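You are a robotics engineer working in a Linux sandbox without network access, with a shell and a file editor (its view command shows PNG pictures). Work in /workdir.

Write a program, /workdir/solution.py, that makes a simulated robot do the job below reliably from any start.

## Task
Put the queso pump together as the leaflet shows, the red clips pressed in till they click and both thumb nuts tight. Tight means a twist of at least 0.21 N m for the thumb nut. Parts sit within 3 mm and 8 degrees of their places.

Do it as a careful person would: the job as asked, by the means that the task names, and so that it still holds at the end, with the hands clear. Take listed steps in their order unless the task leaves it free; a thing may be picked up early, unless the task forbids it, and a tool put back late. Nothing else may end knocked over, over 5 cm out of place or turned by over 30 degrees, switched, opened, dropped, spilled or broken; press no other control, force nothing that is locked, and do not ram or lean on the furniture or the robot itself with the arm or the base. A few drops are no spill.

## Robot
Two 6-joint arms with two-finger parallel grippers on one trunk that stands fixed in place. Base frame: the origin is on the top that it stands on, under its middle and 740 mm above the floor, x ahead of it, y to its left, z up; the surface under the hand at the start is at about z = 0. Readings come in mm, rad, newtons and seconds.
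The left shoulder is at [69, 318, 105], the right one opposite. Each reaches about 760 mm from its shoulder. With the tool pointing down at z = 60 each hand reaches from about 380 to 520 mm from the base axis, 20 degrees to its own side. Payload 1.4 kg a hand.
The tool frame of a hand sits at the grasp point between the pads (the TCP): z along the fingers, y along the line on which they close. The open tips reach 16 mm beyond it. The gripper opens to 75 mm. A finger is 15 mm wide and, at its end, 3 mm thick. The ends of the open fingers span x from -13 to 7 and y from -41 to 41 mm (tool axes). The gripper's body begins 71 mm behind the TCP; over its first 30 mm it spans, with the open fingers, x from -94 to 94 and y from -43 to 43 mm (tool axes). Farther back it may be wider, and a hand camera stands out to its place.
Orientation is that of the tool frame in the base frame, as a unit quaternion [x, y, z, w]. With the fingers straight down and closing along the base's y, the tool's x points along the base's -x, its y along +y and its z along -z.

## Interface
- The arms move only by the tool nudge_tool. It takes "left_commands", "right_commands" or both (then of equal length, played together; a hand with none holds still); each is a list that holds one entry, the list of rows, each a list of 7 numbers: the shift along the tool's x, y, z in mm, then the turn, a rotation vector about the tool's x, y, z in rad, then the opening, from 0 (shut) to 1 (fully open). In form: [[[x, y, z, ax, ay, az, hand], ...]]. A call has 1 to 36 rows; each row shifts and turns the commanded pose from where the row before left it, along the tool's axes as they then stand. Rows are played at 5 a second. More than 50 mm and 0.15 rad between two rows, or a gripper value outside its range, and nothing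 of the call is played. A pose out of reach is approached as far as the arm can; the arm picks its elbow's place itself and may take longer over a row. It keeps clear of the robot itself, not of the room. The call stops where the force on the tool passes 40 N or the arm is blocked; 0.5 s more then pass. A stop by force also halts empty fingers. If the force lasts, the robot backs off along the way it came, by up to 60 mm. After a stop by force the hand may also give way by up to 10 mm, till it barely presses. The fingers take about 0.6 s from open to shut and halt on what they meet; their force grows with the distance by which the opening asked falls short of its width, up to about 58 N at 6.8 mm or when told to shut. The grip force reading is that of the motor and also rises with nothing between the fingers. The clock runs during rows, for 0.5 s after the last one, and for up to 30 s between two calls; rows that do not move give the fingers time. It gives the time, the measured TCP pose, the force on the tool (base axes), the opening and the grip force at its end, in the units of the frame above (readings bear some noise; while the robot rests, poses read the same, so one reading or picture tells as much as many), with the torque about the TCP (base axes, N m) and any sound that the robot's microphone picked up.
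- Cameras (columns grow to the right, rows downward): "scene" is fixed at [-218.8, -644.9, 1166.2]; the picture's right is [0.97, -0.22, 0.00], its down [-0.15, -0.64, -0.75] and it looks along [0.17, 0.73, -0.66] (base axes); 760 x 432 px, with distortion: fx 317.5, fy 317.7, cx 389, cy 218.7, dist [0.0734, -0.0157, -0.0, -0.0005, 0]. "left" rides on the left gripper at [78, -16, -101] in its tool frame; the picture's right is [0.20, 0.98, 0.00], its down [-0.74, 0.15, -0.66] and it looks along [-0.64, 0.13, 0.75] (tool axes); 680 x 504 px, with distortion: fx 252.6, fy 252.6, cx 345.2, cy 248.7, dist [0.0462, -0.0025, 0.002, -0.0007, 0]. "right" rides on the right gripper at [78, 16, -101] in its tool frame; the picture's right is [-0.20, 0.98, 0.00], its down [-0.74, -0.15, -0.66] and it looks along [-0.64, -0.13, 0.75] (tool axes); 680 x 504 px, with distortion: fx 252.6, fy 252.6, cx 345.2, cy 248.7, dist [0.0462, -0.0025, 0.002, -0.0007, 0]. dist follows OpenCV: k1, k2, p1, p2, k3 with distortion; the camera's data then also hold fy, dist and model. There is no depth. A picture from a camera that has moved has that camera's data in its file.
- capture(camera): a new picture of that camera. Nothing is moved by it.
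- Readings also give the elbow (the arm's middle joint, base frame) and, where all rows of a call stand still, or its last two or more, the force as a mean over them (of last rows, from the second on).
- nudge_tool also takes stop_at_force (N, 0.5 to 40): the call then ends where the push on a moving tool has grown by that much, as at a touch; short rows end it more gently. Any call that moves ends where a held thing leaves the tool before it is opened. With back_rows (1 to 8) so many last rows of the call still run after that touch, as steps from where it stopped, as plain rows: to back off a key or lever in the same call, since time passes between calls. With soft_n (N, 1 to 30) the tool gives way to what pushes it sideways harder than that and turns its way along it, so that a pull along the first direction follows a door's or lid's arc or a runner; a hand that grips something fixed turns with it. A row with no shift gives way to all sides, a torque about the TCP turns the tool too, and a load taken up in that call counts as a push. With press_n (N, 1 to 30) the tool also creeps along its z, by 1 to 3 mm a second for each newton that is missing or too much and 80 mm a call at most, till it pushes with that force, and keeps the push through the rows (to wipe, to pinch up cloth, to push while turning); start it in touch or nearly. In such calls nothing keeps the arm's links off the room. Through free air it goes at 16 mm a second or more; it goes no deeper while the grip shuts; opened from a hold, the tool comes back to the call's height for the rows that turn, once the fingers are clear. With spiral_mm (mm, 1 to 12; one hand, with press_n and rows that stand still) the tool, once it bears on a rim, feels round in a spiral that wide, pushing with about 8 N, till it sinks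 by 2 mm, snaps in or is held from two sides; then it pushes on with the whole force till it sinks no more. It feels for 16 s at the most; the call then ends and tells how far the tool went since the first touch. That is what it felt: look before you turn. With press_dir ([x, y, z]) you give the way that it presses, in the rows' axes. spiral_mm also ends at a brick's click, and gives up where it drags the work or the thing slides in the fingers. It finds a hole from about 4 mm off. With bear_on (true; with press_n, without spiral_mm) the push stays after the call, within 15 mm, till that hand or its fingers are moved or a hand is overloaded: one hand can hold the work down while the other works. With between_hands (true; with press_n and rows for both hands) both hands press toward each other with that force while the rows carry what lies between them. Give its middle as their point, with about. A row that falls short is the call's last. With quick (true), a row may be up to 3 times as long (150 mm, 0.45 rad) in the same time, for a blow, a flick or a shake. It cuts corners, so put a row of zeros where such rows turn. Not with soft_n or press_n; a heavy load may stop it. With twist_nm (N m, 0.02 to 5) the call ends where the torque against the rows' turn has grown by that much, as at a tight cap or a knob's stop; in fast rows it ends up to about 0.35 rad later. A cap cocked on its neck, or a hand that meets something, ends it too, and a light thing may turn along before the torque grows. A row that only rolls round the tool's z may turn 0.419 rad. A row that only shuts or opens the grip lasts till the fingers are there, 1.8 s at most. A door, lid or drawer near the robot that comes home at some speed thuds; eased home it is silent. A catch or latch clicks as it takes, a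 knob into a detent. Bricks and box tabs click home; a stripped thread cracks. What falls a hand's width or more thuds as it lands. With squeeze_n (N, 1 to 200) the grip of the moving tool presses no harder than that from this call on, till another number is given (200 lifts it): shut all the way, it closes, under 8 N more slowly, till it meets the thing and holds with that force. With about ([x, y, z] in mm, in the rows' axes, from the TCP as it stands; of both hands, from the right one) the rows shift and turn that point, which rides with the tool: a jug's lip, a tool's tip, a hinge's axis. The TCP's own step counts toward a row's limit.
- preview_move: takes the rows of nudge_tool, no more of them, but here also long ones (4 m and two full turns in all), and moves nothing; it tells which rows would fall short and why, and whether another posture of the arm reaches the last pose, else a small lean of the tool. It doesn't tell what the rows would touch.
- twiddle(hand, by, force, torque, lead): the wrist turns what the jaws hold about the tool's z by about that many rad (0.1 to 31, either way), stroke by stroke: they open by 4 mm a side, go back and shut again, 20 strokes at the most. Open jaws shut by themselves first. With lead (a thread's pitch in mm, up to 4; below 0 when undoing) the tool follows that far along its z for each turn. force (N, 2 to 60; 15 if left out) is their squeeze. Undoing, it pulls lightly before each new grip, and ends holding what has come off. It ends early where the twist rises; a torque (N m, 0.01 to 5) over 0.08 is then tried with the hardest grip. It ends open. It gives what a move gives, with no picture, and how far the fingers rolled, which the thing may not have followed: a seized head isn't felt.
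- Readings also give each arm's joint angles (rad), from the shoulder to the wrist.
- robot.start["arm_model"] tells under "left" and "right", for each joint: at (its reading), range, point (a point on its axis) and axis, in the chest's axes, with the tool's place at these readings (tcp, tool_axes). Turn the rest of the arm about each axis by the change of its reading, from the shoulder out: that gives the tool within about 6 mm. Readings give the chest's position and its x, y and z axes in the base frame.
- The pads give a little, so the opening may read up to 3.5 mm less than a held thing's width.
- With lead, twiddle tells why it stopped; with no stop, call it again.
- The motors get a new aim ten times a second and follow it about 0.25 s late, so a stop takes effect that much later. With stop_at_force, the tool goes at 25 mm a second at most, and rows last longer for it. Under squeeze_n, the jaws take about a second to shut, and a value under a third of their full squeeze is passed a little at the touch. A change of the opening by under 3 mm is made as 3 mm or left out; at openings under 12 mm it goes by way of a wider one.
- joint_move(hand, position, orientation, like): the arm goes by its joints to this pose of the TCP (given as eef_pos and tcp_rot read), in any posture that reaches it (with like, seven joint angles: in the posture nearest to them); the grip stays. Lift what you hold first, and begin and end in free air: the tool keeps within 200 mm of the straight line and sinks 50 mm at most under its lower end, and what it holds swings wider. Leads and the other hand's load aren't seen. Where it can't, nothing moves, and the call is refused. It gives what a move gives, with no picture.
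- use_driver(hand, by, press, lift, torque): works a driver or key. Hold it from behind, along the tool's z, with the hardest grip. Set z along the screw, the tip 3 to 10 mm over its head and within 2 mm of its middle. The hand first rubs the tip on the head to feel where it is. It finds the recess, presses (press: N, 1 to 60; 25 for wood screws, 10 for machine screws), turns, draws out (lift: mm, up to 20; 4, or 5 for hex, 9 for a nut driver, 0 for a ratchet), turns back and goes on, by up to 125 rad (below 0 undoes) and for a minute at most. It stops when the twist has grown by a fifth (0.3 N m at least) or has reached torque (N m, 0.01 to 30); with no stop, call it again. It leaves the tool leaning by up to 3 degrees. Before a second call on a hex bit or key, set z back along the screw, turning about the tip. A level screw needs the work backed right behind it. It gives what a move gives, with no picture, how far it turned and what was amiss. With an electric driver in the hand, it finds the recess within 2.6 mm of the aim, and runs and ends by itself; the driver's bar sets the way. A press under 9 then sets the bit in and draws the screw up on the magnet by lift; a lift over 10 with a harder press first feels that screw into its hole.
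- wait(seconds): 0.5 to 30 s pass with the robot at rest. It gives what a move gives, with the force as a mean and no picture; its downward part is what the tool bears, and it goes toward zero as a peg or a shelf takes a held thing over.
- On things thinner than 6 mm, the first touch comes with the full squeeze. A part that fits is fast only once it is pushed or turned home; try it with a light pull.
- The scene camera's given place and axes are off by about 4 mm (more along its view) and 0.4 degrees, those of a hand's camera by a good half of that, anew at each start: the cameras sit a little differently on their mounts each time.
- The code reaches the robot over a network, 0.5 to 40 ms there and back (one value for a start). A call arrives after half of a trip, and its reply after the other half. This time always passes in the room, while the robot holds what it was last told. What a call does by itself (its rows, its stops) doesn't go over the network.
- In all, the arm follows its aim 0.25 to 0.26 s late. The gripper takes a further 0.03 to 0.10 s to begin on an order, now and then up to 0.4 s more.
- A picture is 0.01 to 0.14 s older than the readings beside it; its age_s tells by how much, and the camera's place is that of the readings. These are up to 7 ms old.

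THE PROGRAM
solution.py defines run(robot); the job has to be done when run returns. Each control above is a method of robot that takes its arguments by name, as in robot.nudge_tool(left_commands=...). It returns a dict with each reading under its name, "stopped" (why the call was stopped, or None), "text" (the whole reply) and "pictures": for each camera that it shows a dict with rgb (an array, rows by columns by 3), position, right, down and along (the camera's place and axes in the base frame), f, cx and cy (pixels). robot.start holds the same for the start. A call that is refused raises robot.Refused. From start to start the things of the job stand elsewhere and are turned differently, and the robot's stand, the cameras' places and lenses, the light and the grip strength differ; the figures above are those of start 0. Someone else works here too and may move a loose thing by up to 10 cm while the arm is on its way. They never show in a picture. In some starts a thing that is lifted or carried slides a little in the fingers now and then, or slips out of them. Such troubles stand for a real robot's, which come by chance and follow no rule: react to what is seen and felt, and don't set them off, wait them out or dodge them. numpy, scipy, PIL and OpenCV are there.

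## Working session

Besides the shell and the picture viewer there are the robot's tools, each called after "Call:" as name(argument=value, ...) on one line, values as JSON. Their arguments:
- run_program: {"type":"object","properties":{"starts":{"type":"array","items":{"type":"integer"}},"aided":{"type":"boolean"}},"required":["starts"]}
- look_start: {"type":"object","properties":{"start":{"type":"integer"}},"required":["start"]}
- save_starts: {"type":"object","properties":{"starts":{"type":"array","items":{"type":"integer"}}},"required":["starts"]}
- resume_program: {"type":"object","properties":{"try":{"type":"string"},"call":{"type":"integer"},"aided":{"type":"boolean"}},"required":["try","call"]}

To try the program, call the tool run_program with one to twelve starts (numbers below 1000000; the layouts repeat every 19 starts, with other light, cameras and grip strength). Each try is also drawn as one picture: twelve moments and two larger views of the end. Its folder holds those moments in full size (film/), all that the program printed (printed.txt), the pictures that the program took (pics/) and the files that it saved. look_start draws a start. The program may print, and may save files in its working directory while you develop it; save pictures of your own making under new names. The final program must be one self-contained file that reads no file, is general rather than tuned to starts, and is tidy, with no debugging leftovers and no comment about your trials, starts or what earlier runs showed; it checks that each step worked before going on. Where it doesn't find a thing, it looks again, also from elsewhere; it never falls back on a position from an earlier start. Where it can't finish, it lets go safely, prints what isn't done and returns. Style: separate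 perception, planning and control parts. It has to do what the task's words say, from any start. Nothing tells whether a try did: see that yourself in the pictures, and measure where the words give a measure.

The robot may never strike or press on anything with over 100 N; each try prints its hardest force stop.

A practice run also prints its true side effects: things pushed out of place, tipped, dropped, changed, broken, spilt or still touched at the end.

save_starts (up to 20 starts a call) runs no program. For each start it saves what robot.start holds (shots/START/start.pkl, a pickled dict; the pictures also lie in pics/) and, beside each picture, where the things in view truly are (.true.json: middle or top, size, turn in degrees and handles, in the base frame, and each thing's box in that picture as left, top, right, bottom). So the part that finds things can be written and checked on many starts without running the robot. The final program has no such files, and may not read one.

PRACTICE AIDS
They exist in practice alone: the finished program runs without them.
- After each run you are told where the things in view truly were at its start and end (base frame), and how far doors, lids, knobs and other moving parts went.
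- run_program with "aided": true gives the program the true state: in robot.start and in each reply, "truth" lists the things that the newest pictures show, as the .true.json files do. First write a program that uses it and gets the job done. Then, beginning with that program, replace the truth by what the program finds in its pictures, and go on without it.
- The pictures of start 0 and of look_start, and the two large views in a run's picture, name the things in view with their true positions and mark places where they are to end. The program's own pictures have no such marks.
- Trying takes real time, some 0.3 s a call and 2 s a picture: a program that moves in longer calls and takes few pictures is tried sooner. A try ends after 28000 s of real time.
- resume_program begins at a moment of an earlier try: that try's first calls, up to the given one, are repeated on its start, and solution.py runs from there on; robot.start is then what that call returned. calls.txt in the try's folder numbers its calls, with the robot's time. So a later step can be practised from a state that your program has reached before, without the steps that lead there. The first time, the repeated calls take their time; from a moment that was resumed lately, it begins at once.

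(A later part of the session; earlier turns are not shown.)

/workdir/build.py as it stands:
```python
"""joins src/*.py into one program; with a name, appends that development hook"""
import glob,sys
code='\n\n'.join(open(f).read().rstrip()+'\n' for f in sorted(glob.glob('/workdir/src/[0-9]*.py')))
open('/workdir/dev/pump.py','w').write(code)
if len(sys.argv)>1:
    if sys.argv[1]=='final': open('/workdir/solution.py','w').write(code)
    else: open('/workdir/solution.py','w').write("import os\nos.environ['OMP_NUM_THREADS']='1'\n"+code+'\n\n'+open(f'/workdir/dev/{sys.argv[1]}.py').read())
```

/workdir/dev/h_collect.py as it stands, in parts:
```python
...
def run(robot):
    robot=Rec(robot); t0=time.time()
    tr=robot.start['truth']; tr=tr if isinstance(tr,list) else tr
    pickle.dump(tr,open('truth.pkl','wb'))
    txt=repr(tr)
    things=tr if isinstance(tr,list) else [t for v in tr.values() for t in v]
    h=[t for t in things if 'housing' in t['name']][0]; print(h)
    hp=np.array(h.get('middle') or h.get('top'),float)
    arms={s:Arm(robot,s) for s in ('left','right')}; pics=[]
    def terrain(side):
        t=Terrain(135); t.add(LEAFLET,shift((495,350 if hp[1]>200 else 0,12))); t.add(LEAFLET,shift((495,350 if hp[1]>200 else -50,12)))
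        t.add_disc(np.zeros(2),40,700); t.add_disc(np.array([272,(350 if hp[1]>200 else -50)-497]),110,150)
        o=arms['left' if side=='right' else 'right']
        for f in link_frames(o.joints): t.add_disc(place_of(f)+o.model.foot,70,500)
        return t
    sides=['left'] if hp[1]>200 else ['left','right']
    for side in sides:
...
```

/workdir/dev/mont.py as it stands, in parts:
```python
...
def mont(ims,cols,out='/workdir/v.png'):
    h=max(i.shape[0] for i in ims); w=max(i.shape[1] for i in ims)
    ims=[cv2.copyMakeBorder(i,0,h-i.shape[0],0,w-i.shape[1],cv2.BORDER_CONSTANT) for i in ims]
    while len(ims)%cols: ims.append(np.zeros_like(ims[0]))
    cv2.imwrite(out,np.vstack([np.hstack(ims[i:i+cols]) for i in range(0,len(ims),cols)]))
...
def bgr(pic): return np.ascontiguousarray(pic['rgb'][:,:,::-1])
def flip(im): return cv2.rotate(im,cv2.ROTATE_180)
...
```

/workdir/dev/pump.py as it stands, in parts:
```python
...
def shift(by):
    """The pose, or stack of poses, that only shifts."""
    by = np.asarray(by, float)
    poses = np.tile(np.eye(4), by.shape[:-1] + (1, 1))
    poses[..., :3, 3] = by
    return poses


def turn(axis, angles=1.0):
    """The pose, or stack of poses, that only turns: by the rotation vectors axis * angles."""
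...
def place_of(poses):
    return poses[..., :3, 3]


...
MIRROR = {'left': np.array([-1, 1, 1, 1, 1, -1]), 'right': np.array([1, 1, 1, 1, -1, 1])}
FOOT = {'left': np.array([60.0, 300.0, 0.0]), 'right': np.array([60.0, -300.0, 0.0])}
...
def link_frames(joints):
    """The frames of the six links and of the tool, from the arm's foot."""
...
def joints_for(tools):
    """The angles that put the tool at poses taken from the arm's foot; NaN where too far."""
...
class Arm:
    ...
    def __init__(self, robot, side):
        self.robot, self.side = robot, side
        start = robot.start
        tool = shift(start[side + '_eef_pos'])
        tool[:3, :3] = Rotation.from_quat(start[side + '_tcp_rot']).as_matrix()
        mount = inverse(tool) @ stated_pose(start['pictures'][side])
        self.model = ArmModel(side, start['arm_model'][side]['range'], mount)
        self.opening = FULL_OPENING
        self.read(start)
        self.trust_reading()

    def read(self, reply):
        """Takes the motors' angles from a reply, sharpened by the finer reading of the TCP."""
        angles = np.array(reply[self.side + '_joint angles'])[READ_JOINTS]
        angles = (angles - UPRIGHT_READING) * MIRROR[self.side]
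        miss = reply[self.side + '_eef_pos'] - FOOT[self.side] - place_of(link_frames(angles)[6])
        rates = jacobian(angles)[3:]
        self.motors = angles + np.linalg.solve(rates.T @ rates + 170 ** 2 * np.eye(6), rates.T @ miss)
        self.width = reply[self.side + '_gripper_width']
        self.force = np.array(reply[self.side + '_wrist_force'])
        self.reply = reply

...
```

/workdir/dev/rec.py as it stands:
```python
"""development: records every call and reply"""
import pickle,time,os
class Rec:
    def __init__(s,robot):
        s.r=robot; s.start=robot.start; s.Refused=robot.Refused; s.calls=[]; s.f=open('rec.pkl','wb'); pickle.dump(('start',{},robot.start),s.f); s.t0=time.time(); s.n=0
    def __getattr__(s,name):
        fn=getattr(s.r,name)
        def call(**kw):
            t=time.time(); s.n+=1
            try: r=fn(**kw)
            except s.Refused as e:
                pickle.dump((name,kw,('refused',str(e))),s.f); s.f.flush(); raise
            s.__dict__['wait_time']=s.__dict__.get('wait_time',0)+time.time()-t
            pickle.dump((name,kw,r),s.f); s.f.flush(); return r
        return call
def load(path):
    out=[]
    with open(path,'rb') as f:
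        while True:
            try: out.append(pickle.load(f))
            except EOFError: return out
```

```bash
cd /workdir; python3 - <<'E'
s=open('dev/h_collect.py').read()
s=s.replace("""    tr=robot.start['truth']; tr=tr if isinstance(tr,list) else tr
""","""    tr=robot.start['truth']
""").replace("""    txt=repr(tr)
    things=tr if isinstance(tr,list) else [t for v in tr.values() for t in v]
    h=[t for t in things if 'housing' in t['name']][0]; print(h)
    hp=np.array(h.get('middle') or h.get('top'),float)
""","""    things=tr if isinstance(tr,list) else tr['things']
    hp=np.array([t for t in things if 'housing' in t['name']][0]['centre'],float)
""")
open('dev/h_collect.py','w').write(s)
E
python3 build.py h_collect
cat > dev/fake.py <<'E'
"""development: a stand-in robot without contacts or pictures"""
import pickle,json,numpy as np
import pump as P
class Fake:
    class Refused(Exception): pass
    def __init__(s,n):
        s.start=pickle.load(open(f'/workdir/shots/{n}/start.pkl','rb')); s.start['truth']=json.load(open(f'/workdir/shots/{n}/pics/000_scene.true.json'))['things']
        s.q={d:(np.array(s.start[d+'_joint angles'])[P.READ_JOINTS]-P.UPRIGHT_READING)*P.MIRROR[d] for d in ('left','right')}; s.t=0; s.w={'left':75,'right':75}
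    def reply(s):
        r=dict(stopped=None,text='',time=s.t)
        for d,q in s.q.items():
            r[d+'_joint angles']=np.insert(q*P.MIRROR[d]+P.UPRIGHT_READING,2,0); r[d+'_eef_pos']=P.place_of(P.link_frames(q)[6])+P.FOOT[d]; r[d+'_gripper_width']=s.w[d]; r[d+'_wrist_force']=np.zeros(3)
        return r
    def nudge_tool(s,left_commands=None,right_commands=None,**kw):
        d='left' if left_commands else 'right'; rows=(left_commands or right_commands)[0]; T=P.link_frames(s.q[d])[6]; assert len(rows)<=36
        for r in rows:
            assert np.linalg.norm(r[:3])<=50 and np.linalg.norm(r[3:6])<=.15
            T=T@P.shift(r[:3])@P.turn(r[3:6]); s.w[d]=r[6]*75
        s.q[d]=P.joints_for(T); s.t+=.2*len(rows)+.5; return s.reply()
    def joint_move(s,**kw): return s.reply()
    def capture(s,camera): return s.start
E
mkdir -p /tmp/w; cd /tmp/w; cat > /tmp/a.py <<'E'
import sys; sys.path[:0]=['/workdir/dev','/workdir']
from fake import *; import solution
for n in (0,1,16): solution.run(Fake(n))
E
OMP_NUM_THREADS=1 python3 /tmp/a.py
```

```text
19 pictures; sim 62.9 real 0.3045368194580078 waited 0.01664113998413086
32 pictures; sim 102.59999999999998 real 0.44724249839782715 waited 0.02733445167541504
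no free path for the right arm
31 pictures; sim 108.49999999999999 real 1.2717969417572021 waited 0.027227163314819336
```

Call:
run_program(starts=[0,1], aided=true)

```text
start 0: the program ran to its end; ended at 65 s after 41 calls; force stops 0; side effects: none; picture: runs/007_start0/film.png
truly, at the start (base frame, mm): pump housing middle [325.0, 350.0, 70.0], turned -90.0 degrees; bronze bush middle [160.0, 583.0, 13.0], turned 63.0 degrees; black rotor middle [311.0, 500.0, 29.0], turned -90.0 degrees; white roller middle [249.0, 519.0, 22.0], turned -78.0 degrees; white roller middle [147.0, 673.0, 9.0], turned 85.0 degrees; white roller middle [145.0, 81.0, 10.0], turned 92.0 degrees; white roller middle [388.0, 24.0, 22.0], turned 173.0 degrees; blue retainer middle [256.0, 679.0, 22.0], turned -156.0 degrees; pump tube middle [421.0, 572.0, 19.0], turned 0.0 degrees; clear cover middle [411.0, 135.0, 35.0], turned -90.0 degrees; red tube clip middle [157.0, 248.0, 14.0], turned -166.0 degrees; red tube clip middle [252.0, 111.0, 18.0], turned 140.0 degrees; thumb nut middle [180.0, 432.0, 21.0], turned 88.0 degrees; thumb nut middle [280.0, -23.0, 9.0], turned -56.0 degrees; loose red shirt middle [272.0, -147.0, 44.0], its own corners (two of the hem, then the upper outer ends) [[177.0, -157.0, 5.0], [282.0, -128.0, 2.0], [192.0, -277.0, 12.0], [202.0, -88.0, 1.0]], the middle of its top edge [383.0, -180.0, 5.0], 12% lying open; brown prep board middle [436.0, 350.0, 6.0], turned -90.0 degrees
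truly, at the end (base frame, mm): pump housing middle [325.0, 350.0, 70.0], turned -90.0 degrees; bronze bush middle [160.0, 583.0, 13.0], turned 63.0 degrees; black rotor middle [311.0, 500.0, 29.0], turned -90.0 degrees; white roller middle [249.0, 519.0, 22.0], turned -78.0 degrees; white roller middle [147.0, 673.0, 9.0], turned 85.0 degrees; white roller middle [145.0, 81.0, 10.0], turned 92.0 degrees; white roller middle [388.0, 24.0, 22.0], turned 173.0 degrees; blue retainer middle [256.0, 679.0, 22.0], turned -156.0 degrees; pump tube middle [421.0, 572.0, 19.0], turned 0.0 degrees; clear cover middle [411.0, 135.0, 35.0], turned -90.0 degrees; red tube clip middle [157.0, 248.0, 14.0], turned -166.0 degrees; red tube clip middle [252.0, 111.0, 18.0], turned 140.0 degrees; thumb nut middle [180.0, 432.0, 21.0], turned 88.0 degrees; thumb nut middle [280.0, -23.0, 9.0], turned -56.0 degrees; loose red shirt middle [272.0, -147.0, 44.0], its own corners (two of the hem, then the upper outer ends) [[177.0, -157.0, 5.0], [282.0, -128.0, 2.0], [192.0, -277.0, 12.0], [202.0, -88.0, 1.0]], the middle of its top edge [383.0, -180.0, 5.0], 12% lying open; brown prep board middle [436.0, 350.0, 6.0], turned -90.0 degrees
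19 pictures; sim 65.4 real 64.13744401931763 waited 63.83870053291321

start 1: the program ran to its end; ended at 107 s after 70 calls; force stops 0; side effects: none; picture: runs/007_start1/film.png
truly, at the start (base frame, mm): pump housing middle [325.0, -50.0, 70.0], turned -90.0 degrees; bronze bush middle [186.0, 276.0, 17.0], turned 147.0 degrees; black rotor middle [250.0, 118.0, 29.0], turned 101.0 degrees; white roller middle [478.0, 61.0, 22.0], turned 59.0 degrees; white roller middle [191.0, 164.0, 22.0], turned -148.0 degrees; white roller middle [180.0, -360.0, 22.0], turned -95.0 degrees; white roller middle [315.0, -313.0, 22.0], turned -172.0 degrees; blue retainer middle [314.0, 244.0, 22.0], turned -55.0 degrees; pump tube middle [421.0, 172.0, 19.0], turned 0.0 degrees; clear cover middle [411.0, -265.0, 35.0], turned -90.0 degrees; red tube clip middle [79.0, -53.0, 6.0], turned 41.0 degrees; red tube clip middle [285.0, -387.0, 15.0], turned 44.0 degrees; thumb nut middle [183.0, -19.0, 21.0], turned -69.0 degrees; thumb nut middle [463.0, -90.0, 21.0], turned 62.0 degrees; brown prep board middle [436.0, -50.0, 6.0], turned -90.0 degrees; loose red shirt middle [272.0, -547.0, 44.0], its own corners (two of the hem, then the upper outer ends) [[177.0, -557.0, 5.0], [282.0, -528.0, 2.0], [192.0, -677.0, 12.0], [202.0, -488.0, 1.0]], the middle of its top edge [383.0, -580.0, 5.0], 12% lying open
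truly, at the end (base frame, mm): pump housing middle [325.0, -50.0, 70.0], turned -90.0 degrees; bronze bush middle [186.0, 276.0, 17.0], turned 147.0 degrees; black rotor middle [250.0, 118.0, 29.0], turned 101.0 degrees; white roller middle [478.0, 61.0, 22.0], turned 59.0 degrees; white roller middle [191.0, 164.0, 22.0], turned -148.0 degrees; white roller middle [180.0, -360.0, 22.0], turned -95.0 degrees; white roller middle [315.0, -313.0, 22.0], turned -172.0 degrees; blue retainer middle [314.0, 244.0, 22.0], turned -55.0 degrees; pump tube middle [421.0, 172.0, 19.0], turned 0.0 degrees; clear cover middle [411.0, -265.0, 35.0], turned -90.0 degrees; red tube clip middle [79.0, -53.0, 6.0], turned 41.0 degrees; red tube clip middle [285.0, -387.0, 15.0], turned 44.0 degrees; thumb nut middle [183.0, -19.0, 21.0], turned -69.0 degrees; thumb nut middle [463.0, -90.0, 21.0], turned 62.0 degrees; loose red shirt middle [272.0, -547.0, 44.0], its own corners (two of the hem, then the upper outer ends) [[177.0, -557.0, 5.0], [282.0, -528.0, 2.0], [192.0, -677.0, 12.0], [202.0, -488.0, 1.0]], the middle of its top edge [383.0, -580.0, 5.0], 12% lying open
32 pictures; sim 107.2 real 108.39620113372803 waited 107.88499641418457
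```

```bash
ls /workdir/runs
```

```text
002_start10
003_start11
004_start11
005_start11
006_start11
007_start0
007_start1
```

```bash
cd /workdir; ls -la --time-style=full-iso runs/007_start0 runs/007_start1 | cut -c24-; cat > /tmp/a.py <<'E'
import sys; sys.path.insert(0,'/workdir/dev')
from mont import *
P=pickle.load(open('/workdir/runs/007_start0/pics.pkl','rb'))
mont([cv2.resize(flip(bgr(p)),None,fx=.58,fy=.58,interpolation=cv2.INTER_AREA) for p in P],5)
E
python3 /tmp/a.py
```

```text
t     4096 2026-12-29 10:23:57.868207544 +0000 .
t     4096 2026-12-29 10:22:46.688204542 +0000 ..
t      791 1970-01-01 00:00:00.000000000 +0000 calls.txt
t     4096 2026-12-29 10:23:57.860207544 +0000 film
t  1347421 1970-01-01 00:00:00.000000000 +0000 film.png
t     4096 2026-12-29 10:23:48.998084288 +0000 pics
t 19548450 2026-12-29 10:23:51.580207279 +0000 pics.pkl
t       70 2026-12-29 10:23:51.580207279 +0000 printed.txt
t 22751153 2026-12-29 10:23:51.572207278 +0000 rec.pkl
t    40000 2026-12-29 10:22:46.695632586 +0000 solution.py
t     2351 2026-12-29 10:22:47.447741694 +0000 truth.pkl



t     4096 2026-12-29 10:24:42.808209440 +0000 .
t     4096 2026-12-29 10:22:46.688204542 +0000 ..
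t     1362 1970-01-01 00:00:00.000000000 +0000 calls.txt
t     4096 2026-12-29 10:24:42.796209439 +0000 film
t  1522396 1970-01-01 00:00:00.000000000 +0000 film.png
t     4096 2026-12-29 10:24:31.346377998 +0000 pics
t 32924048 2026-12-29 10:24:35.780209143 +0000 pics.pkl
t       73 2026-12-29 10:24:35.780209143 +0000 printed.txt
t 36233120 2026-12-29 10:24:35.764386348 +0000 rec.pkl
t    40000 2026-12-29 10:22:46.582343085 +0000 solution.py
t     2351 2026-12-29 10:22:47.388584211 +0000 truth.pkl
```

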